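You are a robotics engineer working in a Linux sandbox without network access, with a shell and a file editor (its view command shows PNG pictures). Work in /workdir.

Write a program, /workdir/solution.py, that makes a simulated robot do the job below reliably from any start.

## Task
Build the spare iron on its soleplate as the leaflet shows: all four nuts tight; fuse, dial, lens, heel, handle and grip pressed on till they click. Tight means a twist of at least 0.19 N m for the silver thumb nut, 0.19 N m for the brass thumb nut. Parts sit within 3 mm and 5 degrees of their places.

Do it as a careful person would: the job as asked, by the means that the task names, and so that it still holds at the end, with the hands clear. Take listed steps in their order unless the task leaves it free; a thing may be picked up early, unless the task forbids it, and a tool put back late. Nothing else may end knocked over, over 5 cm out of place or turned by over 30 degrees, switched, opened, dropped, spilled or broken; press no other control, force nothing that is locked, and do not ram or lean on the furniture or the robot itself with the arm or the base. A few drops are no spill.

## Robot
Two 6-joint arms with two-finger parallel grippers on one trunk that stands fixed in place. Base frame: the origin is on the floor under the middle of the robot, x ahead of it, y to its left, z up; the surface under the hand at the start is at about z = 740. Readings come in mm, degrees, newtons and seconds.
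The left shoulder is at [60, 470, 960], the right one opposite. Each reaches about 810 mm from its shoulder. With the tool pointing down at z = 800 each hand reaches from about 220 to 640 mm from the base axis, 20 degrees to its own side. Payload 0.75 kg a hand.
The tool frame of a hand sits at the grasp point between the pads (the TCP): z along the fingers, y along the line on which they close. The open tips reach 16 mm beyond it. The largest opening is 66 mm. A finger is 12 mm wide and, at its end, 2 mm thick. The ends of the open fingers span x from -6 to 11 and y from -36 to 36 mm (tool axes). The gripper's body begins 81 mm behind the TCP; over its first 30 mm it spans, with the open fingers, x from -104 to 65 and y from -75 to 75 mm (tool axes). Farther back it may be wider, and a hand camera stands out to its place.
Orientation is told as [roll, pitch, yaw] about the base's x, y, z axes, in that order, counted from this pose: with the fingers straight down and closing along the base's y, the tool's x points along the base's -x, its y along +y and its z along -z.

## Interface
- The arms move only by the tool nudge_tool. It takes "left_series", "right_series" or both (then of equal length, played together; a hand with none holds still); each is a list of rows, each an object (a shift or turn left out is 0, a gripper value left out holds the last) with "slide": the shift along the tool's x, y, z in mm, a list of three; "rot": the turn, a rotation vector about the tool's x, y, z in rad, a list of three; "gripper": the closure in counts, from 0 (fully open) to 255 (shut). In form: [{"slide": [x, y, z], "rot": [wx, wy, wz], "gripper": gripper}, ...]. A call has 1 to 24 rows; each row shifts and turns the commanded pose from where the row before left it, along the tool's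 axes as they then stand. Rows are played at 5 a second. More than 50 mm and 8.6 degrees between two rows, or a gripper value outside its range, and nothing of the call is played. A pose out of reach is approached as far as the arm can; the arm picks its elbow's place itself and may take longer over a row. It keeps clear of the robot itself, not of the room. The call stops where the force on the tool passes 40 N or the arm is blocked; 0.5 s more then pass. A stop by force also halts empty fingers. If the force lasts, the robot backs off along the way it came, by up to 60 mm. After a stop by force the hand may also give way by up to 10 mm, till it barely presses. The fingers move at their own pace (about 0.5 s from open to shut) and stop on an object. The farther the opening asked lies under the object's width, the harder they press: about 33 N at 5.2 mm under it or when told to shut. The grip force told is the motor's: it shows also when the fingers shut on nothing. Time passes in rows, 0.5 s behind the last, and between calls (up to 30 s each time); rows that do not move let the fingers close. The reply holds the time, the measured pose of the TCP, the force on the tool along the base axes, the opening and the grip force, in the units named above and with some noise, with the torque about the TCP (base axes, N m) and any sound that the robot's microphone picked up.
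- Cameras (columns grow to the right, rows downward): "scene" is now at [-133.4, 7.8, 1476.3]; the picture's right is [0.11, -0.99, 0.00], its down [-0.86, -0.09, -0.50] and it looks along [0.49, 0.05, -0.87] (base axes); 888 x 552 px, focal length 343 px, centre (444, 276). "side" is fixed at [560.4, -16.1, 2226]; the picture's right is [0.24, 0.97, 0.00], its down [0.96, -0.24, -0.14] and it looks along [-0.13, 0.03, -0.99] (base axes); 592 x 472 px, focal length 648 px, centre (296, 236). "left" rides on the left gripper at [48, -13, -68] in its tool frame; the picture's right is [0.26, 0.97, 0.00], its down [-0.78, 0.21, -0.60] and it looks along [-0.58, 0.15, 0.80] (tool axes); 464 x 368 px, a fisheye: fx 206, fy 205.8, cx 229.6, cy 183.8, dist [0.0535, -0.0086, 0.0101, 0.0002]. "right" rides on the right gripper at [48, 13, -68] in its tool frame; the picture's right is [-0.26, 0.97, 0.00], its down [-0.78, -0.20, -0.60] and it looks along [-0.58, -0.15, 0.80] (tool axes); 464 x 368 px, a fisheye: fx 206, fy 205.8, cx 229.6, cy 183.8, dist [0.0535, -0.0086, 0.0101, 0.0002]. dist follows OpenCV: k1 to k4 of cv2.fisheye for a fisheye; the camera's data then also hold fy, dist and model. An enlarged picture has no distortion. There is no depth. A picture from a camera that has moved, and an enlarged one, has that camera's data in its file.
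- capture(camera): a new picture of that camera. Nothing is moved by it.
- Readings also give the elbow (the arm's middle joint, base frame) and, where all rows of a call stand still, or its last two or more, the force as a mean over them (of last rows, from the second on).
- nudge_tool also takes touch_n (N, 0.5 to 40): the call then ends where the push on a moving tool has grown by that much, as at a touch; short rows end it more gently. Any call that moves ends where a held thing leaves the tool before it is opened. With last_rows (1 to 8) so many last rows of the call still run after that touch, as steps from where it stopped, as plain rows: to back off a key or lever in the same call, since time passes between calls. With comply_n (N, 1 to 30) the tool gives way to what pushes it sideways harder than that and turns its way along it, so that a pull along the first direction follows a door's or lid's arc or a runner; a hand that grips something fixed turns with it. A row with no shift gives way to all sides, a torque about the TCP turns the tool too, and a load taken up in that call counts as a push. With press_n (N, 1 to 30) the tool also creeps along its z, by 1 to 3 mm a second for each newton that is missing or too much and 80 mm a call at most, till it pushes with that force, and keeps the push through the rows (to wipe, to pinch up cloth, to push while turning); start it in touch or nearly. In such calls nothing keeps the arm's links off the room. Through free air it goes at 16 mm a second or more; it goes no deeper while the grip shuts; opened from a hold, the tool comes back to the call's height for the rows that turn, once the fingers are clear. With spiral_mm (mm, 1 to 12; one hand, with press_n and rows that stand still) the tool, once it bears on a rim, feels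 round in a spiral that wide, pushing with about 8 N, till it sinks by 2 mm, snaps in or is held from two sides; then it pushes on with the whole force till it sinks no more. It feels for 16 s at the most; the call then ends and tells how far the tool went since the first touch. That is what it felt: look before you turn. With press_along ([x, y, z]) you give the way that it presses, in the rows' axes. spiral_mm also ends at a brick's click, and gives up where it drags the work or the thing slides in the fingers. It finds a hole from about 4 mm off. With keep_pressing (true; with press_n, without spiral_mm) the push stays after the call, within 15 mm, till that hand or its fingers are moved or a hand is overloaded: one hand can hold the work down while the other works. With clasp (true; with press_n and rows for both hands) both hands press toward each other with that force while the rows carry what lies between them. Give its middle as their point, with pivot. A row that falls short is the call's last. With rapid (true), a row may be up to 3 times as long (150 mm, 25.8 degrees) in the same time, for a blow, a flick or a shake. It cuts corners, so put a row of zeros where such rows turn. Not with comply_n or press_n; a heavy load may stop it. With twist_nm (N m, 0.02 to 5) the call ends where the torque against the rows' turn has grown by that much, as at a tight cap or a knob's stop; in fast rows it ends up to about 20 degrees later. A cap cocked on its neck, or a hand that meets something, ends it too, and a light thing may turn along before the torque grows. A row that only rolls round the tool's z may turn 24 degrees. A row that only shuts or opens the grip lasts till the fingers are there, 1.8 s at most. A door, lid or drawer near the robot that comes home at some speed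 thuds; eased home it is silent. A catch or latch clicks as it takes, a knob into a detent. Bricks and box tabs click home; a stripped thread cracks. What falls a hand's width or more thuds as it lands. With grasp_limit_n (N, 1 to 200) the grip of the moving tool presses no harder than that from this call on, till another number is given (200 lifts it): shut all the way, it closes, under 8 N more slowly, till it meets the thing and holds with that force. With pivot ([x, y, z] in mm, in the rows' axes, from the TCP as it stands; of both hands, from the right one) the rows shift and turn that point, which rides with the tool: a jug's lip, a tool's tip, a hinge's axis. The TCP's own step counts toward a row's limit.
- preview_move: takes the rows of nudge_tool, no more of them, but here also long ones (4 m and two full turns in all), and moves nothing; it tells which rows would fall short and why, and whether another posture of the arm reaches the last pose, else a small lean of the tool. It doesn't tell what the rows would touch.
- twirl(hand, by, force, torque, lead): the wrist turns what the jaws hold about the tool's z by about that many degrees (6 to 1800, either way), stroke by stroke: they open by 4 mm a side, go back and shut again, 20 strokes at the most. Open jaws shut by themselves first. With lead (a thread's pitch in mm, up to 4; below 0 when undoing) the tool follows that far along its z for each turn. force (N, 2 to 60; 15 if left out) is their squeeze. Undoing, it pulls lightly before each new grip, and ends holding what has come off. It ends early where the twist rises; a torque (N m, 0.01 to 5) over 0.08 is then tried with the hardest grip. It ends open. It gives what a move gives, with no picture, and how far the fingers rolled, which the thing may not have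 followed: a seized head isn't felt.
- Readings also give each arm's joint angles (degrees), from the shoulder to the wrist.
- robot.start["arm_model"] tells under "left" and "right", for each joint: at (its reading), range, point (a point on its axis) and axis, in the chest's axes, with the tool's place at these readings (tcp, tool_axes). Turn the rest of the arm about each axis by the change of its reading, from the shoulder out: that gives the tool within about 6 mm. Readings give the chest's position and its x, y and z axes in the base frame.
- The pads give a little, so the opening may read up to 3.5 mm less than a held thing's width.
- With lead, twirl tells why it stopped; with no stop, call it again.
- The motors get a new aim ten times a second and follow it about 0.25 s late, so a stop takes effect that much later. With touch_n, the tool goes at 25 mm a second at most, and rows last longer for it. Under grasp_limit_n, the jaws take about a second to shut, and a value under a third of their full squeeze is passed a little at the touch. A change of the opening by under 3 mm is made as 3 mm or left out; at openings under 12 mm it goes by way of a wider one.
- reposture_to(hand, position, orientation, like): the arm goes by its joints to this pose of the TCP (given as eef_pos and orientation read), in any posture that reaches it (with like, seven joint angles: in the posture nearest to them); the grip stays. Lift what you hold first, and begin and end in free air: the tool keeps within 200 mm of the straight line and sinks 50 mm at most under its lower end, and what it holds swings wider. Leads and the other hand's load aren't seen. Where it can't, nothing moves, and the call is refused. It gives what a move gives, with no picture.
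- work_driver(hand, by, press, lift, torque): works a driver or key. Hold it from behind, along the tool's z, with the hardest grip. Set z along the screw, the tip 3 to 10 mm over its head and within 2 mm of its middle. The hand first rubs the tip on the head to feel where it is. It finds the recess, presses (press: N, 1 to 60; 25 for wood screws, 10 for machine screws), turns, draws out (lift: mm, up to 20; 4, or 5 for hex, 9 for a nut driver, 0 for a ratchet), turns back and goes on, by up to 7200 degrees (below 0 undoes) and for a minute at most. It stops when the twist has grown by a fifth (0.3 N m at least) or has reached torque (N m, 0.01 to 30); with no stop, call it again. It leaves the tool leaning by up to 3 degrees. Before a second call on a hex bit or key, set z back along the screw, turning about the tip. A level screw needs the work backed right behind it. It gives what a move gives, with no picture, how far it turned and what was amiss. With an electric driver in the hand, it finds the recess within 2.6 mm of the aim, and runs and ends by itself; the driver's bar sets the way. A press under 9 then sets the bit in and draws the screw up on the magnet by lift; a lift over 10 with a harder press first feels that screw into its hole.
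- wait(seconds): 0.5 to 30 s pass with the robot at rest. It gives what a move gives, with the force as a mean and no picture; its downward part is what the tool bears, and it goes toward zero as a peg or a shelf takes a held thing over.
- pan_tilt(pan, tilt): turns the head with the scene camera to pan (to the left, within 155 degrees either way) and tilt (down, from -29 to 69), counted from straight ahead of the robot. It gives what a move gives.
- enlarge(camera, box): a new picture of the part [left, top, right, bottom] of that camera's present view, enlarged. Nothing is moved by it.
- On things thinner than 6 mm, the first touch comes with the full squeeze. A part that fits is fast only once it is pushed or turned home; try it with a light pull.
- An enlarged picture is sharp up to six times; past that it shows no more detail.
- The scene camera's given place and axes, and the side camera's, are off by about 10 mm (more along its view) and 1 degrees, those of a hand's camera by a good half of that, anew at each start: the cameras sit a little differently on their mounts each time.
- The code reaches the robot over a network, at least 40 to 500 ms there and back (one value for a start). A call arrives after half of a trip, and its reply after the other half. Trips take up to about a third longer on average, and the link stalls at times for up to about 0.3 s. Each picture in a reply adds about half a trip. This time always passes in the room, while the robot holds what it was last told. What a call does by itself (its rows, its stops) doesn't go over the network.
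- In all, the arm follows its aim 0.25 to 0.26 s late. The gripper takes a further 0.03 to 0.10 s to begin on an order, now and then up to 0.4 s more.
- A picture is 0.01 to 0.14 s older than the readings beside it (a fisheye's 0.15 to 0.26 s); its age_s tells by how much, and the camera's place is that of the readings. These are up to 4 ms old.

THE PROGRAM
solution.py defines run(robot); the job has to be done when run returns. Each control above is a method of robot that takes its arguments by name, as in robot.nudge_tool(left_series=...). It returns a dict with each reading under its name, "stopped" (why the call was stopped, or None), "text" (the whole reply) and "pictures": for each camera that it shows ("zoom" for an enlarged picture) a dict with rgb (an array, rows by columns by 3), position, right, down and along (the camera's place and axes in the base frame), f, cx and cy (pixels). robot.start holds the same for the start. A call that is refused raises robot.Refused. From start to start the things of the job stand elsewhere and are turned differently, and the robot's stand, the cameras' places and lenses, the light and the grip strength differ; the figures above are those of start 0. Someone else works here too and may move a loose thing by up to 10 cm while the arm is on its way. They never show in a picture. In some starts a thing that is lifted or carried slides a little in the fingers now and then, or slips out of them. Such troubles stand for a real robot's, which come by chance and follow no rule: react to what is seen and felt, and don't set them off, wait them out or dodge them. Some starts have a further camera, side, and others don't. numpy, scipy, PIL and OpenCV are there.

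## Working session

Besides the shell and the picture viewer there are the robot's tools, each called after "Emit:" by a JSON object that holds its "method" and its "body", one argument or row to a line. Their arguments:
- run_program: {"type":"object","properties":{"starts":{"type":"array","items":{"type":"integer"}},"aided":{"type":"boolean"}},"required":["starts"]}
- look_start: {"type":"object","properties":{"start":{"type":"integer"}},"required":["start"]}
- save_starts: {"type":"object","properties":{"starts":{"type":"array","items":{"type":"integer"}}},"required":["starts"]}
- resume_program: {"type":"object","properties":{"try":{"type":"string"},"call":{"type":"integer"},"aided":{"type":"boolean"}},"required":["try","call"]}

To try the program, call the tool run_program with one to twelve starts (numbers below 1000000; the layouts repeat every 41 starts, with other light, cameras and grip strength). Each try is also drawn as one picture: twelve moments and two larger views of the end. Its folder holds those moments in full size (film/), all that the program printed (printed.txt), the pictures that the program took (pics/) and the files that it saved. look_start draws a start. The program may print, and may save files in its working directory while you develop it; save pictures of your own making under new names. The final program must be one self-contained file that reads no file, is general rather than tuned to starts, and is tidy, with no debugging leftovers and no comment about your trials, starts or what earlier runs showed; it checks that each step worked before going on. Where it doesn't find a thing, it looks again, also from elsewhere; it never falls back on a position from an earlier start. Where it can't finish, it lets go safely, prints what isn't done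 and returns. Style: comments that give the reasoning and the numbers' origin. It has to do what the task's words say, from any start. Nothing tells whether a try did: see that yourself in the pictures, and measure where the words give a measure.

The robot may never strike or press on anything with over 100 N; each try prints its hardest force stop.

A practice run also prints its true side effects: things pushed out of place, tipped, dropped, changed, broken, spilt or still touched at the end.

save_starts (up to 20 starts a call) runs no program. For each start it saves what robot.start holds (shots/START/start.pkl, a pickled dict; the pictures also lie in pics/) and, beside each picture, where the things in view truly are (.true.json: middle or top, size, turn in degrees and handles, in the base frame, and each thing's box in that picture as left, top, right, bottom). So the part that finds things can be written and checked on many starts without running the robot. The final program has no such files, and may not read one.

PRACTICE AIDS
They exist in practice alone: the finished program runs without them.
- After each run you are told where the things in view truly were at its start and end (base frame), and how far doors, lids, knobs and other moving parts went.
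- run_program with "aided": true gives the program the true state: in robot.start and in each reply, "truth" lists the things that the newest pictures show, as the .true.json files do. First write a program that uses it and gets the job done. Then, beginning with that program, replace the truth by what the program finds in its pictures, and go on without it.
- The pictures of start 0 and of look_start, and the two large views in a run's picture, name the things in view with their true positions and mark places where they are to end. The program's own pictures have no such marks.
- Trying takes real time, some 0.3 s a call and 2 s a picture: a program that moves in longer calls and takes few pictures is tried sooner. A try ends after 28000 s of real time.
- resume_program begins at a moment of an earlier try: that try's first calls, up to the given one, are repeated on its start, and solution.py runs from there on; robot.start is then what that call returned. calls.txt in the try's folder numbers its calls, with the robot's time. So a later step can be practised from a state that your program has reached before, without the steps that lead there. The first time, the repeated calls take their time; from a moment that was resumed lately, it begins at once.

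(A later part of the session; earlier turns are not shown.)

```bash
cd /workdir && cat src/25_parts.py src/30_vision.py
```

```text
def boat(rear, tip, half_width):
    return hull(rear, tip, np.array([0.922, 1, 0.921, 0.615, 0.02]) * half_width)


def plate(thickness):
    holes = (STUDS[0], 0), (STUDS[1], 0)
    return (prism(hull(-67, 69.8, (27.9, 28.3, 27.2, 20.3, 1.2)), 0, thickness)
            + rims(4.6, thickness, *holes) + rims(4.6, 0, *holes, facing=-1))


def bored(radius, height, bore):
    return lathe([(radius, 0), (radius, height)]) + rims(bore, height, (0, 0)) + rims(bore, 0, (0, 0), facing=-1)


def bar(inset=0.0):
    """The outline that the handle and the grip share."""
    nose = [(49.3 - inset - (16.2 - inset) * (1 - math.sin(a)), (16.2 - inset) * math.cos(a))
            for a in np.radians([0, 23, 46, 69, 88])]
    return mirrored([(-103.1 + inset, 11 - inset), (-101.1 + inset, 15 - inset), (-96.1 + inset, 17 - inset),
                     (-60, 17.35 - inset), (-23, 15.35 - inset), (10, 16.3 - inset), *nose])


POCKET = rectangle(-26.5, 6.5, -19.3, 19.3), rectangle(-23.5, 3.5, -16.6, 16.6)
RIDGE = hull(-99.7, 82.9, (25, 26, 25.8, 24.1, 17.2, 0.5))
LEG = [(18.7, 0), (18.2, 13), (16.2, 20), (14.5, 28), (15.5, 42.6)]
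SHAPES = {
    "element": plate(4).painted(BROWN),
    "insulator": plate(4).painted(WHITE),
    "pressure plate": (plate(8) + loft(ring(POCKET[0], 8), ring(POCKET[0], 13.6), ring(POCKET[1], 13.6),
                                       ring(POCKET[1], 8), tube=True)).painted(CHARCOAL),
    "silver nut": bored(12.35, 11, 4.3).painted(SILVER),
    "terminal block": ((box(-9, 9, -24, 24, 0, 14) + rims(3, 14, (0, -18), (0, 18))
                        + rims(3, 0, (0, -18), (0, 18), facing=-1)).painted(WHITE)
                       + (peg(2, 14, 19.7, 0, -6, 0.8) + peg(2, 14, 19.7, 0, 6, 0.8)
                          + rims(2.8, 9.4, (-7, -9), (-7, 0), (-7, 9)).moved(rot_y(rad(90)))).painted(BRASS)),
    "thermostat": (box(-12.8, 12.8, -15.9, 15.9, 0, 15.8).painted(BLUE) + prism(circle(5.4, n=12), 15.8, 18).painted(SILVER)
                   + peg(3, 18, 41).painted(BRASS)),
    "spacer": bored(8, 17, 3.5).painted(WHITE),
    "fuse": (box(-6.85, 6.85, -11.85, 11.85, 0.1, 13.9) + rims(2.5, 0, (0, -6), (0, 6), facing=-1)).painted(RED),
    "skirt": loft(ring(boat(-101.5, 100, 52.2), 0), ring(boat(-101.1, 100.3, 51.7), 12.5), ring(boat(-99.7, 95.9, 50.45), 25),
                  ring(boat(-95.7, 89.1, 46.45), 25), ring(boat(-95.4, 89.8, 46.6), 0), tube=True).painted(TEAL),
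    "hood": (loft(ring(boat(-100.7, 95.7, 50), 0), ring(boat(-100, 90.4, 45.2), 8), ring(boat(-99.8, 87, 37), 12.4),
                  ring(boat(-99.6, 82.8, 26), 13.2), crease=50) + prism(RIDGE, 13.2, 29)
             + rims(3.55, 29, (STUDS[0], 0), (STUDS[1], 0)) + rims(4.65, 29, (-10, 0))
             + peg(4, 29, 38, -85.1) + peg(2.5, 29, 35.5, 62.3)).painted(CREAM),
    "brass nut": bored(12.35, 11, 3.3).painted(BRASS),
    "heel": (prism(mirrored([(-47.5, 45.1), (-35.2, 46.7), (15.5, 27.3), (43.3, 20.8), (49.6, 14.7)]), 20, 26.6)
             .moved(rot_y(rad(-90))) + box(-20, 11, -18, 18, 0, 9) + rims(4.5, 9, (0, 0))
             + rims(4.5, 0, (0, 0), facing=-1)).painted(TEAL),
    "lens": (lathe([(7, 0), (7, 8), (5.6, 11.9), (3.2, 13)], n=20, crease=50) + rims(3, 0, (0, 0), facing=-1)).painted(ORANGE),
    "dial": (lathe([(19.7, 0), (19.7, 12)], n=32) + rims(2, 12, (10.8, 0)) + rims(3.4, 0, (0, 0), facing=-1)
             + rims(1.1, 12, (0, -10.8), (-9.4, 0), (-12.2, 0), (-2.9, 10.8), (0, 10.8), (2.9, 10.8))).painted(CREAM),
    "handle": (prism(bar(), 42.6, 50.2) + lathe(LEG, STUDS[0], 0, 16, crease=50) + lathe(LEG, STUDS[1], 0, 16, crease=50)
               + peg(2.9, 50.2, 55.4, -66.1) + peg(2.9, 50.2, 55.4, 18.9)).painted(CREAM),
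    "grip": loft(ring(bar(-0.15), 0), ring(bar(0.1), 5.2), ring(bar(3.9), 10), ring(bar(10), 12), crease=55).painted(TEAL),
}


# ---------------------------------------------------------------------------------------------------------------------
# Fitting models to pictures
# ---------------------------------------------------------------------------------------------------------------------

def chroma(colours):
    """Red less green and blue less green as shares of the brightness. Shade changes them little."""
    return 3 * (colours[..., ::2] - colours[..., 1:2]) / (colours.sum(-1, keepdims=True) + 12)


def white_balance(rgb):
    """Gains that make the table, the wall and the leaflet grey: they fill most of any wide picture."""
    colours = rgb[::3, ::3, :3].reshape(-1, 3).astype(np.float32)
    colours = colours[(colours.min(1) > 70) & (colours.max(1) < 245)]
    tints, cast = chroma(colours), np.zeros(2)
    for width in (0.15, 0.08, 0.04, 0.03):
        weights = np.exp(-((tints - cast) ** 2).sum(1) / (2 * width ** 2)) + 1e-12
        cast = weights @ tints / weights.sum()
    return np.array([1 / (1 + cast[0]), 1, 1 / (1 + cast[1])], np.float32)


def likeness(colours, paint):
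    """From 0 to 1, how well colours suit a paint. Shade deepens a tint by up to 60 %, a sheen pales it by a third."""
    tint, own = chroma(colours), paint[..., :2]
    depth = np.clip((tint * own).sum(-1) / ((own * own).sum(-1) + 1e-9), 0.67, 1.6)
    level = colours.max(-1)
    off = ((tint - depth[..., None] * own) ** 2).sum(-1) / (paint[..., 2] + 2 / (level + 5)) ** 2
    off = off + (np.maximum(paint[..., 3] - level, 0) / 12) ** 2 + (np.maximum(level - paint[..., 4], 0) / 20) ** 2
    return 1 / (1 + (off / 2) ** 2)


class View:
    """A picture with its camera. The pose T (camera to world) starts as given and is corrected by what is seen."""

    def __init__(self, picture, gains=None):
        self.rgb = np.ascontiguousarray(picture["rgb"][..., :3])
        u, _, vt = np.linalg.svd(np.column_stack([picture["right"], picture["down"], picture["along"]]))
        self.T = pose(u @ vt, picture["position"])
        self.f = np.array([picture["f"], picture.get("fy", picture["f"])], float)
        self.centre = np.array([picture["cx"], picture["cy"]], float) - 0.5  # to the middles of pixels
        self.dist = picture["dist"] if picture.get("model") == "fisheye" else None
        self.size = np.array(self.rgb.shape[1::-1])
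        self.gains = white_balance(self.rgb) if gains is None else gains
        self.smooth = cv2.GaussianBlur(self.rgb * self.gains, (0, 0), 0.8)
        self.maps = {}

    def pixels(self, P):
        """Pixels of points given in the camera's axes."""
        if self.dist is None:
            return P[..., :2] / np.maximum(P[..., 2:], 1e-3) * self.f + self.centre
        r = np.maximum(np.hypot(P[..., 0], P[..., 1]), 1e-9)
        a = np.arctan2(r, P[..., 2])
        k, s = self.dist, a * a
        bent = a * (1 + s * (k[0] + s * (k[1] + s * (k[2] + s * k[3]))))
        return P[..., :2] * (bent / r)[..., None] * self.f + self.centre

    def project(self, points):
        return self.pixels(apply(inv(self.T), points))

    def rays(self, pixels):
        """World directions through pixels."""
        p = (np.asarray(pixels, float) - self.centre) / self.f
        if self.dist is None:
            return unit(np.concatenate([p, np.ones_like(p[..., :1])], -1)) @ self.T[:3, :3].T
        r = np.maximum(np.linalg.norm(p, axis=-1, keepdims=True), 1e-9)
        a, k = r, self.dist
        for _ in range(8):
            s = a * a
            a = r / (1 + s * (k[0] + s * (k[1] + s * (k[2] + s * k[3]))))
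        return np.concatenate([p / r * np.sin(a), np.cos(a)], -1) @ self.T[:3, :3].T

    def on_level(self, pixels, z):
        """Where the rays through pixels meet the level z."""
        d = self.rays(pixels)
        return self.T[:3, 3] + d * ((z - self.T[2, 3]) / np.minimum(d[..., 2:], -1e-3))

    def inside(self, pixels, margin=3):
        ok = ((pixels > margin) & (pixels < self.size - 1 - margin)).all(-1)
        if self.dist is not None:  # the fisheye's picture ends in a circle
            ok &= np.linalg.norm(pixels - self.centre, axis=-1) < 232 - margin
        return ok

    def colours(self, pixels):
        p = np.asarray(pixels, np.float32)
        found = cv2.remap(self.smooth, p.reshape(len(p), -1, 2), None, cv2.INTER_LINEAR, borderMode=cv2.BORDER_REPLICATE)
        return found.reshape(*p.shape[:-1], 3)

    def edge_map(self, blur):
        """Thin edges as (cos, sin) of twice their direction, blurred. A model's outline that lies along an edge
        scores about 1 on it, and clutter scores 0 on average."""
        if blur not in self.maps:
            gx, gy = (cv2.Sobel(self.smooth, cv2.CV_32F, dx, 1 - dx, scale=0.125) for dx in (1, 0))
            c, s = (gx * gx - gy * gy).mean(2), 2 * (gx * gy).mean(2)
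            power = np.hypot(c, s) + 1e-6
            a = 0.5 * np.arctan2(s, c)
            y, x = np.indices(power.shape, np.float32)
            crest = np.ones(power.shape, bool)
            for way in (1, -1):
                crest &= power >= cv2.remap(power, x + way * np.cos(a), y + way * np.sin(a), cv2.INTER_LINEAR)
            strength = crest * edge_worth(np.sqrt(power), self.smooth.mean(2)) / power
            self.maps[blur] = cv2.GaussianBlur(np.dstack([c * strength, s * strength]), (0, 0), blur) * (2.5 * blur)
        return self.maps[blur]


def edge_worth(slope, brightness):
    """0 for a slope within the grain (about 1 grey level a pixel), toward 1 for a clear edge."""
    excess = np.maximum(slope - 0.7, 0)
    return excess / (excess + 0.6 + 0.008 * brightness)


def hidden(P, triangles, slack):
    """Which of the points lie more than slack behind one of the triangles, all in the camera's axes."""
    a, b, c = triangles.transpose(1, 0, 2)
    normal = np.cross(b - a, c - a)
    level = (normal * a).sum(1)
    front = level < 0
    a, b, c, normal, level = a[front], b[front], c[front], normal[front], level[front]
    distance = np.linalg.norm(P, axis=1)
    d = (P / distance[:, None]).astype(np.float32)
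    within = d @ np.cross(a, b).T.astype(np.float32) <= 0
    within &= d @ np.cross(b, c).T.astype(np.float32) <= 0
    within &= d @ np.cross(c, a).T.astype(np.float32) <= 0
    i, j = np.nonzero(within)
    depth = level[j] / np.minimum((d[i] * normal[j]).sum(1), -1e-9)
    out = np.zeros(len(P), bool)
    out[i[depth < distance[i] - slack]] = True
    return out


def screened(view, P, screens):
    """Which of the points (camera's axes) are hidden by one of the screens, which are (shape, pose) pairs."""
    out = np.zeros(len(P), bool)
    d, to_camera = unit(P), inv(view.T)
    for screen, S in screens:
        D = to_camera @ S
        middle = apply(D, screen.middle)
        near = ~out & (np.linalg.norm(middle - d * np.maximum(d @ middle, 0)[:, None], axis=1) < screen.radius)
        if near.any():
            out[near] = hidden(P[near], apply(D, screen.triangles), 0.7)
    return out


class Edges:
    """Points spread over the edges that a view should show of a shape at pose T.

    X holds them in the shape's axes and p in pixels. The normals lie in the picture and point out of an outline.
    """

    def __init__(self, view, shape, T, screens=(), count=300):
        self.view = view
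        C = inv(view.T) @ T
        toward = unit(inv(C)[:3, 3] - shape.ends.mean(1))
        facing = np.einsum("ijk,ik->ij", shape.normals, toward)
        outline = facing[:, 0] * facing[:, 1] < 0
        chosen = np.nonzero(outline | shape.sharp & (facing.max(1) > 0))[0]
        ends = shape.ends[chosen]
        # Long edges are cut up, so that the spacing is even in the picture.
        pieces = np.ceil(np.linalg.norm(ends[:, 1] - ends[:, 0], axis=1) / 8 + 1e-6).astype(int)
        edge = np.repeat(np.arange(len(ends)), pieces)
        step = (ends[edge, 1] - ends[edge, 0]) / pieces[edge, None]
        first = ends[edge, 0] + step * (np.arange(len(edge)) - np.repeat(np.cumsum(pieces) - pieces, pieces))[:, None]
        A, B = apply(C, first), apply(C, first + step)
        a, b = view.pixels(A), view.pixels(B)
        length = np.linalg.norm(b - a, axis=1) * (view.inside(a) | view.inside(b)) * (np.minimum(A[:, 2], B[:, 2]) > 5)
        length = np.minimum(length, view.size.max())
        total = np.cumsum(length)
        n = int(min(count, length.sum() / 2))
        along = (np.arange(n) + 0.5) * length.sum() / max(n, 1)
        k = np.searchsorted(total, along)
        X = first[k] + step[k] * (1 - (total[k] - along) / length[k])[:, None]
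        P = apply(C, X)
        keep = view.inside(view.pixels(P))
        keep[keep] = ~screened(view, P[keep], [(shape, T), *screens])
        k, self.X = k[keep], X[keep]
        edge = chosen[edge[k]]
        self.outline, self.paints = outline[edge], shape.paints[edge]
        self.p = view.pixels(P[keep])
        tangents = unit(step[k])
        tangents[(np.cross(toward[edge], tangents) * shape.normals[edge].sum(1)).sum(1) < 0] *= -1
        t = unit(view.pixels(apply(C, self.X + 0.05 * tangents)) - self.p)
        self.normals = np.column_stack([t[:, 1], -t[:, 0]])

    def __len__(self):
        return len(self.X)

    def scan(self, reach):
        """Finds the picture's edges within reach pixels along each normal, and rates them."""
        s = np.arange(-reach - 3, reach + 4, dtype=np.float32)
        lines = self.p[:, None, :] + s[None, :, None] * self.normals[:, None, :]
        side = 1.5 * np.column_stack([-self.normals[:, 1], self.normals[:, 0]])[:, None, :]
        left, mid, right = (self.view.colours(lines + k * side) for k in (-1, 0, 1))
        profile = (left + mid + right) / 3
        slope = np.sqrt((((profile[:, 3:-1] - profile[:, 1:-3]) / 2) ** 2).mean(2))
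        crossing = np.sqrt((((right - left)[:, 3:-3] / 3) ** 2).mean(2))  # an edge that runs another way
        before, here, after = slope[:, :-2], slope[:, 1:-1], slope[:, 2:]
        crest = (here >= before) & (here > after) & (crossing < 0.6 * here + 0.3)
        self.offsets = s[3:-3] + 0.5 * (after - before) / np.maximum(2 * here - before - after, 1e-6) * crest
        # The camera's sharpening draws a faint second edge beside a strong one.
        strongest = cv2.dilate(np.ascontiguousarray(here, np.float32), np.ones((1, 7), np.uint8))
        worth = edge_worth(here, profile[:, 3:-3].mean(2)) * np.minimum(2 * here / (strongest + 1e-6), 1) ** 2
        # An outline has the shape's paint on its inner side, a crease on either.
        like = likeness(profile, self.paints[:, None, :].astype(np.float32))
        inner, outer = np.maximum(like[:, :-6], like[:, 1:-5]), np.maximum(like[:, 6:], like[:, 5:-1])
        suits = np.where(self.outline[:, None], inner, np.maximum(inner, outer))
        self.worth = crest * worth * (0.1 + 0.9 * suits)
        return self

    def match(self, T, width):
        """With the shape moved to T, each point's offset to its likeliest edge, and the weight of that match."""
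        moved = ((self.view.project(apply(T, self.X)) - self.p) * self.normals).sum(1)
        gaps = self.offsets - moved[:, None]
        weights = self.worth / (1 + (gaps / width) ** 2) ** 2
        rows, best = np.arange(len(self)), weights.argmax(1)
        return gaps[rows, best], weights[rows, best]

    def slopes(self, T, about, normals=None):
        """Pixels moved along the normals per mm of shift and per radian of turn about a point (world axes)."""
        W = apply(T, self.X)
        p = self.view.project(W + 0.01 * np.vstack([np.zeros(3), np.eye(3)])[:, None, :])
        g = ((p[1:] - p[0]) * (self.normals if normals is None else normals)).sum(2).T / 0.01
        return np.hstack([g, np.cross(W - about, g)])

    def best_shifts(self, reach, blur=1.5, stride=1, keep=1):
        """The shifts in the picture, up to reach pixels, that lay the points best on edges, as (score, shift)."""
        edges = self.view.edge_map(blur)[::stride, ::stride]
        r, n = int(reach / stride) + 1, self.normals
        twice = np.column_stack([n[:, 0] ** 2 - n[:, 1] ** 2, 2 * n[:, 0] * n[:, 1]]).astype(np.float32)
        size = np.array(edges.shape[1::-1])
        cells = np.clip(np.round(self.p / stride).astype(int), 0, size - 1)
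        low, high = cells.min(0), cells.max(0) + 1
        stencil = np.zeros((*(high - low)[::-1], 2), np.float32)
        np.add.at(stencil, (cells[:, 1] - low[1], cells[:, 0] - low[0]), twice)
        a, b = np.maximum(low - r, 0), np.minimum(high + r, size)
        area = cv2.copyMakeBorder(np.ascontiguousarray(edges[a[1]:b[1], a[0]:b[0]]), a[1] - low[1] + r,
                                  high[1] + r - b[1], a[0] - low[0] + r, high[0] + r - b[0], cv2.BORDER_CONSTANT)
        score = cv2.matchTemplate(area, stencil, cv2.TM_CCORR) / len(self)
        found = []
        for _ in range(keep):
            y, x = np.unravel_index(score.argmax(), score.shape)
            found.append((float(score[y, x]), np.array([x - r, y - r], float) * stride))
            cv2.circle(score, (int(x), int(y)), int(3 * blur / stride) + 2, -1.0, -1)
        return found


def nudged(T, step, about):
    return shift(step[:3]) @ turn(step[3:], about) @ T


def doubt(shifts, turns, axes=None):
    """The covariance of a pose from its spreads (mm, degrees) along and about the given axes, else the world's."""
    spreads = np.concatenate([np.broadcast_to(shifts, 3), np.radians(np.broadcast_to(turns, 3))])
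    A = np.kron(np.eye(2), np.eye(3) if axes is None else axes[:3, :3]) * spreads
    return A @ A.T


class Fit:
    """A fitted pose T, with the share of the model's edges that the picture bears out, the number of points looked at,
    the step from the prior pose and the information that the picture gave (shift of the shape's middle, turn)."""

    def __init__(self, T, support=0.0, count=0, step=np.zeros(6), information=np.zeros((6, 6)), surprise=0.0):
        self.T, self.support, self.count = T, support, count
        self.step, self.information, self.surprise = step, information, surprise
        # Each point that is borne out speaks for the pose, each one that is not against it.
        self.merit = (support - 0.2) * min(count, 400) ** 0.5 - 0.04 * surprise


def fit(views, shape, T, covariance, screens=(), reaches=(8, 4, 3), count=300, prior=None):
    """Moves a shape till its edges lie on those of the pictures. The covariance (about the shape's middle) says how
    far it is likely to be from the prior pose, which is the first guess unless given."""
    prior = T if prior is None else prior
    stiffness = np.linalg.inv(covariance)

    def off_prior():
        return np.concatenate([apply(T, shape.middle) - apply(prior, shape.middle), vector_of(T @ inv(prior))])

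    for reach in reaches:
        looks = [edges.scan(reach) for edges in (Edges(view, shape, T, screens, count) for view in views) if len(edges)]
        if not looks:
            return Fit(T)
        slopes = [edges.slopes(T, apply(T, shape.middle)) for edges in looks]
        for width in np.geomspace(reach * 0.8, max(reach * 0.3, 1.0), 4):
            H, b = np.zeros((6, 6)), np.zeros(6)
            for edges, J in zip(looks, slopes):
                gap, weight = edges.match(T, width)
                weight = weight * 0.25 / max(width / 2, 1) ** 2  # neighbours share their errors: four count as one
                H += J.T @ (J * weight[:, None])
                b += J.T @ (gap * weight)
            T = nudged(T, np.linalg.solve(H + stiffness, b - stiffness @ off_prior()), apply(T, shape.middle))
    weights = np.concatenate([edges.match(T, 2.5)[1] for edges in looks])
    step = off_prior()
    return Fit(T, float(weights.mean()), len(weights), step, H, float(step @ stiffness @ step))


def locate(views, shape, T, covariance, screens=(), tries=6, enough=0.55, count=300):
    """Like fit, for a pose too uncertain to be fitted at once: the outline is first slid over the first picture, from
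    the prior pose and then from poses drawn from its covariance, till one fit is good enough."""
    view, middle, draws = views[0], apply(T, shape.middle), np.random.default_rng(0)
    best = fit(views, shape, T, covariance, screens, count=count)
    for attempt in range(tries):
        if best.support >= enough and best.surprise < 20:
            break
        guess = nudged(T, draws.multivariate_normal(np.zeros(6), covariance), middle) if attempt else T
        edges = Edges(view, shape, guess, screens, count)
        if len(edges) < 12:
            continue
        about = apply(guess, shape.middle)
        J = np.array([edges.slopes(guess, about, axis).mean(0) for axis in np.eye(2)])
        spread = J @ covariance @ J.T
        reach = min(3.5 * math.sqrt(np.trace(spread)) + 3, 160)
        for _, slid in edges.best_shifts(reach, *((3.0, 2) if reach > 30 else (1.5, 1)), keep=2):
            start = nudged(guess, covariance @ J.T @ np.linalg.solve(spread + 0.01 * np.eye(2), slid), about)
            found = fit(views, shape, start, covariance, screens, (12, 7, 4, 3), count, prior=T)
            best = max(best, found, key=lambda candidate: candidate.merit)
    return best
```

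```bash
cd /workdir && cat src/40_arm.py
```

```text
# ---------------------------------------------------------------------------------------------------------------------
# The arms. All poses here are true poses in the bench's axes; joint angles are those that the motors read.
# ---------------------------------------------------------------------------------------------------------------------

# Links, from robot.start["arm_model"]: the upper arm is cranked, 300 mm along and 60 mm across.
UPPER_ARM, CRANK, FOREARM, HAND = math.hypot(300, 60), math.atan2(60, 300), 300.0, 199.8
DOWN = np.diag([-1.0, 1.0, -1.0])  # the tool's axes at roll, pitch and yaw 0
# Kept inside the real ranges by the friction band, and away from a straight elbow (11) and a straight wrist (0).
JOINT_RANGE = np.radians([[-120, 120], [-80, 64], [32, 155], [-130, 130], [10, 118], [-171, 171]])
STIFFNESS = np.array([150, 500, 400, 150, 115, 30]) * 1e3  # N mm per radian, from pressing on the table


def spin(axis, angles):
    """Rotation matrices about y (1) or z (2) for an array of angles."""
    R = np.zeros((*np.shape(angles), 3, 3))
    i, j = (axis + 1) % 3, (axis + 2) % 3
    R[..., axis, axis] = 1
    R[..., i, i] = R[..., j, j] = np.cos(angles)
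    R[..., j, i] = np.sin(angles)
    R[..., i, j] = -R[..., j, i]
    return R


def forward(q):
    """The tool's pose from the shoulder, for one set of joint angles or an array of them."""
    q = np.moveaxis(np.asarray(q), -1, 0)
    waist = spin(2, q[0])
    forearm = waist @ spin(1, q[1] + q[2])
    T = np.zeros((*q.shape[1:], 4, 4))
    T[..., :3, :3] = forearm @ spin(2, q[3]) @ spin(1, q[4]) @ spin(2, q[5])
    T[..., :3, 3] = UPPER_ARM * (waist @ spin(1, q[1] + CRANK))[..., 2] + FOREARM * forearm[..., 2] + HAND * T[..., :3, 2]
    T[..., 3, 3] = 1
    return T


def inverse(T):
    """The joint angles (elbow up, wrist bent down) for poses from the shoulder. Beyond reach the elbow is straight."""
    x, y, z = np.moveaxis(T[..., :3, 3] - HAND * T[..., :3, 2], -1, 0)
    bend = np.arccos(np.clip((x * x + y * y + z * z - UPPER_ARM ** 2 - FOREARM ** 2) / (2 * UPPER_ARM * FOREARM), -1, 1))
    waist, elbow = np.arctan2(y, x), bend + CRANK
    shoulder = np.arctan2(np.hypot(x, y), z) - np.arctan2(FOREARM * np.sin(bend), UPPER_ARM + FOREARM * np.cos(bend)) - CRANK
    M = np.swapaxes(spin(2, waist) @ spin(1, shoulder + elbow), -1, -2) @ T[..., :3, :3]
    return np.stack([waist, shoulder, elbow, np.arctan2(M[..., 1, 2], M[..., 0, 2]),
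                     np.arccos(np.clip(M[..., 2, 2], -1, 1)), np.arctan2(M[..., 2, 1], -M[..., 2, 0])], -1)


def joint_room(q):
    """How far (radians) the joint nearest to the end of its range is from it; negative beyond it."""
    return np.minimum(q - JOINT_RANGE[:, 0], JOINT_RANGE[:, 1] - q).min(-1)


def wrist_radius(q):
    return UPPER_ARM * np.sin(q[..., 1] + CRANK) + FOREARM * np.sin(q[..., 1] + q[..., 2])


def eased(length):
    """Fractions of a way that is so many full rows long: it starts within two rows and stops within three."""
    for n in itertools.count(1):
        k = np.arange(n)
        steps = np.minimum(1, np.minimum((k + 1) / 2, (n - k) / 3))
        if steps.sum() >= length:
            return np.cumsum(steps) / steps.sum()


class Trouble(Exception):
    """A step did not go as planned."""


class Arm:
    """One arm with its hand camera.

    The readings are some degrees off the true pose. A Kalman filter learns why from every picture of the bench. Its
    state is the offset of each joint, the part of that which changes with posture, the sag of three joints, and small
    errors in the places of the shoulder and of the tool.
    """
    OFFSETS, LOCAL, SAG, SHOULDER, TOOL = slice(0, 6), slice(6, 12), slice(12, 15), slice(15, 21), slice(21, 27)
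    LOCAL_SPREAD = np.radians([0.08, 0.1, 0.1, 0.2, 0.2, 0.2])

    def __init__(self, robot, side):
        self.robot, self.side = robot, side
        self.way = 1 if side == "left" else -1
        self.shoulder = shift(60, 470 * self.way, 960)
        self.base = shift(0, 0, -TABLE_Z)  # the robot's base in the bench's axes, once the bench is found
        self.state = np.zeros(27)
        self.covariance = np.diag(np.square([*np.radians([1, 1.3, 1.3, 2.3, 2, 2.3]), *self.LOCAL_SPREAD,
                                             *np.radians([0.7, 0.7, 0.7]), 16, 16, 2, *np.radians([0.15, 0.15, 1]),
                                             0.5, 0.5, 0.5, *np.radians([0.3, 0.3, 0.3])]))
        self.read(robot.start)
        self.aim, self.last_seen = self.q.copy(), self.q.copy()
        self.moving = np.ones(6)  # the way each joint was last driven
        self.adrift = False  # whether the robot has changed the commanded pose by itself
        self.sounds = ""
        self.told_mount = self.mount = self.wide = self.bench = None

    # Where the tool is --------------------------------------------------------------------------------------------

    def read(self, reply):
        told = pose(Rotation.from_euler("xyz", reply[self.side + "_orientation"], degrees=True).as_matrix() @ DOWN,
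                    reply[self.side + "_eef_pos"])
        self.q = inverse(inv(self.shoulder) @ told)
        self.width = reply[self.side + "_width"]
        self.force = self.base[:3, :3] @ reply[self.side + "_force"]
        self.torque = self.base[:3, :3] @ reply[self.side + "_torque"]
        self.reply = reply

    def heard(self, word):
        """Whether a sound has been told of since the last time of asking."""
        sounds, self.sounds = self.sounds, ""
        return word in sounds

    def nearness(self, q):
        """How much of the posture's own error, as last seen, still holds at q."""
        return np.exp(-np.linalg.norm((q - self.last_seen) * [1, 1, 1, 0.5, 0.5, 0.3], axis=-1, keepdims=True) / 0.35)

    def joint_errors(self, q, state):
        errors = state[self.OFFSETS] + self.nearness(q) * state[self.LOCAL]
        pitch = q[..., 1] + q[..., 2]
        errors[..., [1, 2, 4]] += state[self.SAG] * np.stack([wrist_radius(q) / 500 - 1, np.sin(pitch) - 1,
                                                              np.sin(pitch + q[..., 4])], -1)
        return errors

    def tool(self, q=None, state=None):
        q, state = self.q if q is None else q, self.state if state is None else state
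        return (from_six(state[self.SHOULDER]) @ self.base @ self.shoulder @ forward(q + self.joint_errors(q, state))
                @ from_six(state[self.TOOL]))

    def joints(self, T):
        """The joint angles that put the tool at T (one pose or an array of them)."""
        true = inverse(inv(from_six(self.state[self.SHOULDER]) @ self.base @ self.shoulder) @ T
                       @ inv(from_six(self.state[self.TOOL])))
        return true - self.joint_errors(true - self.joint_errors(true, self.state), self.state)

    def sensitivity(self, point):
        """How the hand's true pose (shift at a point, turn) changes with each number of the filter's state."""
        back = inv(self.tool())
        moves = [shift(-point) @ self.tool(state=self.state + 1e-5 * e) @ back @ shift(point) for e in np.eye(27)]
        return np.array([six(move) for move in moves]).T / 1e-5

    def uncertainty(self, point):
        """The covariance of the hand's true pose, about a point."""
        keep = np.ones(27)
        keep[self.LOCAL] = near = self.nearness(self.q)[0]
        self.state, self.last_seen = self.state * keep, self.q.copy()
        self.covariance = self.covariance * np.outer(keep, keep)
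        self.covariance[self.LOCAL, self.LOCAL] += np.diag(self.LOCAL_SPREAD ** 2) * max(1 - near ** 2, 0.01)
        J = self.sensitivity(point)
        return J @ self.covariance @ J.T

    def learn(self, found):
        """Takes in a fit of the bench. It seemed displaced by as much as the hand truly is the other way."""
        J = self.sensitivity(self.bench.middle)
        prior = np.linalg.inv(J @ self.covariance @ J.T)
        gain = self.covariance @ J.T @ prior
        self.state = self.state - gain @ found.step
        self.covariance = self.covariance - gain @ (np.linalg.inv(prior) - np.linalg.inv(prior + found.information)) @ gain.T

    # Looking ------------------------------------------------------------------------------------------------------

    def find_mount(self):
        """Finds where the camera truly sits, from the open fingers in its picture. They need a pale background."""
        self.read(self.robot.wait(seconds=0.5))
        view = View(self.robot.capture(camera=self.side)["pictures"][self.side])
        view.T = self.told_mount = inv(self.shoulder @ forward(self.q)) @ view.T
        found = locate([view], fingers(self.width), np.eye(4), doubt(4.5, 0.5), tries=12, enough=0.52, count=500)
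        self.mount, self.wide = inv(found.T) @ view.T, view
        return found.support > 0.42

    def take(self, picture):
        """A view from a picture of this hand's camera, whose told place also gives the newest joint angles."""
        view = View(picture, self.wide.gains)
        self.q = inverse(inv(self.shoulder) @ view.T @ inv(self.told_mount))
        view.q, view.T = self.q, self.tool() @ self.mount
        return view

    def look(self):
        return self.take(self.robot.capture(camera=self.side)["pictures"][self.side])

    def zoom(self, points, margin=10):
        """An enlarged view of points, at 5.5 pixels to the mm at most: finer than that, knurls hide the outlines."""
        self.wide.T = self.tool() @ self.mount
        p = np.clip(self.wide.project(points), 0, self.wide.size)
        least = self.wide.size[0] * self.wide.f[0] / 5.5 / np.linalg.norm(np.mean(points, 0) - self.wide.T[:3, 3])
        side = float(np.clip(max(np.ptp(p, axis=0).max() + 2 * margin, least), 78, 300))
        low = np.clip((p.min(0) + p.max(0) - side) / 2, 0, self.wide.size - side)
        reply = self.robot.enlarge(camera=self.side, box=[int(b) for b in (*low, *(low + side))])
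        return self.take(reply["pictures"]["zoom"])

    def blinds(self):
        """The fingers, as a screen for this hand's pictures."""
        return fingers(self.width), self.tool()

    def sight_bench(self, views, screens, tries=6):
        """Fits the bench to the views and, if they bear it out, corrects the filter and the views' poses by it."""
        covariance = self.uncertainty(self.bench.middle)
        for view in views:
            view.T = self.tool(view.q) @ self.mount
        found = locate(views, self.bench, np.eye(4), covariance, [self.blinds(), *screens], tries, count=500)
        good = found.support > 0.42 and found.count > 60 and found.surprise < 40
        if good:
            self.learn(found)
            for view in views:
                view.T = self.tool(view.q) @ self.mount
        return good

    # Moving -------------------------------------------------------------------------------------------------------

    @staticmethod
    def lag(q, moving=0):
        """How far the command must lead each joint: gravity's sag, and friction the way the joint is moving.
        Both grow at the shoulder with the arm's reach. Measured by moving each joint to and fro."""
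        reach = wrist_radius(q)
        sag = np.radians([0, -0.2 - 0.0025 * reach, -0.35, 0, -0.05, 0])
        return sag + moving * np.radians([0.14, 0.42 + 0.0014 * reach, 0.35, 0.17, 0.25, 0.17])

    def give(self, q, point, force):
        """How far the command must lead the joints for the tool to push at a point with a force."""
        reached = apply(self.tool(q), point)
        J = np.array([apply(self.tool(q + 1e-5 * e), point) - reached for e in np.eye(6)]) / 1e-5
        return J @ force / STIFFNESS

    def play(self, aims, opening=None, **options):
        """Commands the joint angles, a set per row. Returns why the robot stopped, or None."""
        rows, here = [], forward(self.aim)
        for there in forward(np.array(aims)):
            move = inv(here) @ there
            pieces = math.ceil(max(np.linalg.norm(move[:3, 3]) / 49, np.linalg.norm(vector_of(move)) / rad(8.5), 1e-9))
            stages = [blend(here, there, k / pieces) for k in range(pieces + 1)]
            for step in (six(inv(a) @ b) for a, b in zip(stages, stages[1:])):
                rows.append({"slide": step[:3].round(4).tolist(), "rot": step[3:].round(7).tolist()})
            here = there
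        if opening is not None:
            rows[0]["gripper"] = int(round(255 * (1 - min(opening, OPEN) / OPEN)))
        self.aim = np.array(aims[-1])
        for first in range(0, len(rows), 24):
            self.read(self.robot.nudge_tool(**{self.side + "_series": rows[first:first + 24]}, **options))
            self.sounds += self.reply["text"]
            if self.reply["stopped"]:
                stopped, self.aim = self.reply["stopped"], self.q.copy()
                self.regain_command()
                return stopped
        return None

    def place_by_joints(self, aim, **like):
        """An absolute move, after which the commanded pose is known exactly. The rows only ever shift it."""
        T = self.shoulder @ forward(aim)
        angles = Rotation.from_matrix(T[:3, :3] @ DOWN).as_euler("xyz", degrees=True)
        self.read(self.robot.reposture_to(hand=self.side, position=T[:3, 3].tolist(), orientation=angles.tolist(), **like))
        self.aim, self.adrift = aim, False

    def start_up(self):
        """Parks beside the robot, out of the head camera's view of the bench."""
        self.parked = inverse(inv(self.shoulder) @ pose(DOWN, (230, 520 * self.way, 1050)))
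        self.place_by_joints(self.parked)

    def regain_command(self):
        """A stop leaves the commanded pose some mm from the reading. A move to where the tool is sets it anew."""
        try:
            self.place_by_joints(self.q + self.lag(self.q), like=self.reply[self.side + "_joint angles"])
        except self.robot.Refused:
            self.adrift = True

    def follow(self, path, opening=None, push=0, **options):
        """Follows a path of joint angles, leading them by their lag. A new opening is made before the move."""
        if joint_room(np.array(path)).min() < rad(-5):
            raise Trouble("a move would leave the arm's reach")
        aims, previous = [] if opening is None else [self.aim], self.q
        for q in path:
            self.moving = np.where(abs(q - previous) > rad(0.004), np.sign(q - previous), self.moving)
            aims.append(q + self.lag(q, self.moving) + (self.give(q, TIP, -push * UP) if push else 0))
            previous = q
        return self.play(aims, opening, **options)

    def timed(self, waypoints, speed):
        """Rows along waypoints in joint space, at a speed in mm a second and up to 7.3 degrees a row."""
        waypoints = np.array(waypoints)
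        poses = forward(waypoints)
        turns = Rotation.from_matrix(np.swapaxes(poses[:-1, :3, :3], 1, 2) @ poses[1:, :3, :3]).magnitude()
        lengths = np.maximum(np.linalg.norm(np.diff(poses[:, :3, 3], axis=0), axis=1) / (speed / 5),
                             np.maximum(turns, abs(np.diff(waypoints, axis=0)).max(1) * 0.7) / rad(7.3))
        along = np.concatenate([[0], np.cumsum(lengths + 1e-9)])
        return np.column_stack([np.interp(eased(along[-1]) * along[-1], along, joint) for joint in waypoints.T])

    def line(self, T, speed=100, **options):
        """Goes straight to a pose."""
        here = self.tool()
        return self.follow(self.timed(self.joints(np.array([blend(here, T, t) for t in np.linspace(0, 1, 9)])), speed), **options)

    def rise(self, height, speed=80):
        return self.line(shift(0, 0, height) @ self.tool(), speed)

    def step(self, T, push=0.0, point=TIP):
        """One row toward a pose close by, pushing down at a point of the tool with so many newtons."""
        q = self.joints(T)
        q = q + (self.give(q, point, -push * UP) if push else 0)
        self.moving = np.clip((q - self.q) / rad(0.06), -1, 1)
        return self.play([q + self.lag(q, self.moving)])

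    def offset(self, T, point=TIP):
        """How far a point of the tool is from where it would be at pose T."""
        return apply(self.tool(), point) - apply(T, point)

    def settle(self, T, point=TIP, within=0.7, rounds=4):
        """Trims the pose sideways. Each small move lands within about 0.8 mm, so it may take a few."""
        for _ in range(rounds):
            off = self.offset(T, point)
            if np.hypot(*off[:2]) < within and abs(off[2]) < 2.5:
                break
            self.step(T)

    def lower(self, T, point=TIP, end=0.0, stride=3.0, push=0.0, search=()):
        """Lets the tool down in strides till it is at the height end above pose T, and returns the height reached.

        Friction in the joints drowns the force reading, so a touch shows only as strides that make no headway. The
        tool then pushes, and slides to each of the sideways shifts in search, till it sinks again or all are tried.
        """
        lowest = height = self.offset(T, point)[2]
        stalls, side = 0, np.zeros(2)
        while height > end + 0.8 and stalls < 2 + (len(search) + 1 if push else 0):
            if stalls < 2:
                stopped = self.step(shift(*side, max(lowest - stride, end) - 1.5 * stalls) @ T)
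            else:
                side = side if stalls == 2 else search[stalls - 3]
                stopped = self.step(shift(*side, min(height, lowest + 1) - 1) @ T, push, point)
            height = self.offset(T, point)[2]
            if stopped:
                break
            stalls = 0 if height < lowest - (0.6 if stalls < 2 else 1.5) else stalls + 1
            lowest = min(lowest, height) if stalls < 3 else lowest
        return height

    def relax(self):
        """Commands the pose that the tool has, so that it neither pushes nor creeps."""
        self.play([self.q + self.lag(self.q)])

    def grip(self, opening, **options):
        """Opens or shuts the fingers with the arm relaxed."""
        return self.play([self.q + self.lag(self.q)] * 2, opening, **options)


def pointing(at, heading, lean, roll=0.0):
    """A tool pose whose fingertips are at a point, leaning toward a heading. At roll 0 the camera is underneath."""
    return shift(at) @ rot_z(heading) @ rot_y(-lean) @ pose(DOWN) @ rot_z(roll) @ shift(-TIP)


# ---------------------------------------------------------------------------------------------------------------------
# The head camera
# ---------------------------------------------------------------------------------------------------------------------

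def top_view(view, xs, ys, z):
    """The colours that a view shows on a level grid (rows along y), and where it shows any."""
    X, Y = np.meshgrid(xs, ys)
    p = view.project(np.dstack([X, Y, np.full_like(X, z)]))
    return view.colours(p), view.inside(p, 1)


class Head:
    def __init__(self, robot):
        self.robot = robot
        self.wide = self.base = None

    def find_bench(self):
        """Finds the bench, and so the robot's base in the bench's axes. Other head angles are tried if need be."""
        for pan, tilt in ((0, 50), (0, 42), (12, 52), (-12, 52), (0, 60)):
            self.robot.pan_tilt(pan=pan, tilt=tilt)
            view = self.wide = View(self.robot.capture(camera="scene")["pictures"]["scene"])
            guess = self.rough_bench(view)
            found = locate([view], BENCH, guess, doubt(12, (1, 1, 2.5)), tries=6, enough=0.6, count=600)
            if found.support > 0.4 and found.count > 300:
                # The table is level and its height known; the rest of the fit's pose is the camera's error.
                level = shift(*found.T[:2, 3], TABLE_Z) @ rot_z(math.atan2(found.T[1, 0], found.T[0, 0]))
                view.T, self.base = inv(found.T) @ view.T, inv(level)
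                return
        raise Trouble("the jig and its boards are not in sight")

    @staticmethod
    def rough_bench(view, cell=6):
        """Slides and turns the pattern of two wooden boards with the slate jig between them over the table."""
        xs, ys = np.arange(-300, 1300, cell, float), np.arange(-900, 900, cell, float)
        colours, seen = top_view(view, xs, ys, TABLE_Z + BOARD_TOP)
        picture = ((likeness(colours, np.array(WOOD)) - likeness(colours, np.array(SLATE))) * seen).astype(np.float32)
        half = 85
        X, Y = np.meshgrid(*[np.arange(-half, half + 1) * cell] * 2)
        best = (-np.inf,)
        for yaw in np.radians(np.arange(-180, 180, 3)):
            x, y = X * math.cos(yaw) + Y * math.sin(yaw), Y * math.cos(yaw) - X * math.sin(yaw)
            beyond = np.maximum(abs(abs(x) - 305) - 150, abs(y + 20) - 165)  # distance outside the nearer board
            pattern = (beyond < 0) * 1.0 - (beyond > 0) * (beyond < 30) - (abs(x) < 128) * (abs(y) < 80) * 1.5
            scores = cv2.matchTemplate(picture, pattern.astype(np.float32), cv2.TM_CCORR)
            row, column = np.unravel_index(scores.argmax(), scores.shape)
            best = max(best, (scores[row, column], xs[column + half], ys[row + half], yaw))
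        return shift(best[1], best[2], TABLE_Z) @ rot_z(best[3])

    def enlarge(self, middle, width):
        """An enlarged view, so many pixels of the wide one across, about one of its pixels."""
        size = np.minimum(self.wide.size * width / self.wide.size[0], self.wide.size)
        low = np.clip(middle - size / 2, 0, self.wide.size - size)
        reply = self.robot.enlarge(camera="scene", box=[int(b) for b in (*low, *(low + size))])
        view = View(reply["pictures"]["zoom"], self.wide.gains)
        view.T = self.wide.T
        return view

    def zoom(self, points, margin=8):
        p = self.wide.project(points)
        extent = (np.ptp(p, axis=0) + 2 * margin) / self.wide.size
        return self.enlarge((p.min(0) + p.max(0)) / 2, self.wide.size[0] * max(*extent, 1 / 6))
```

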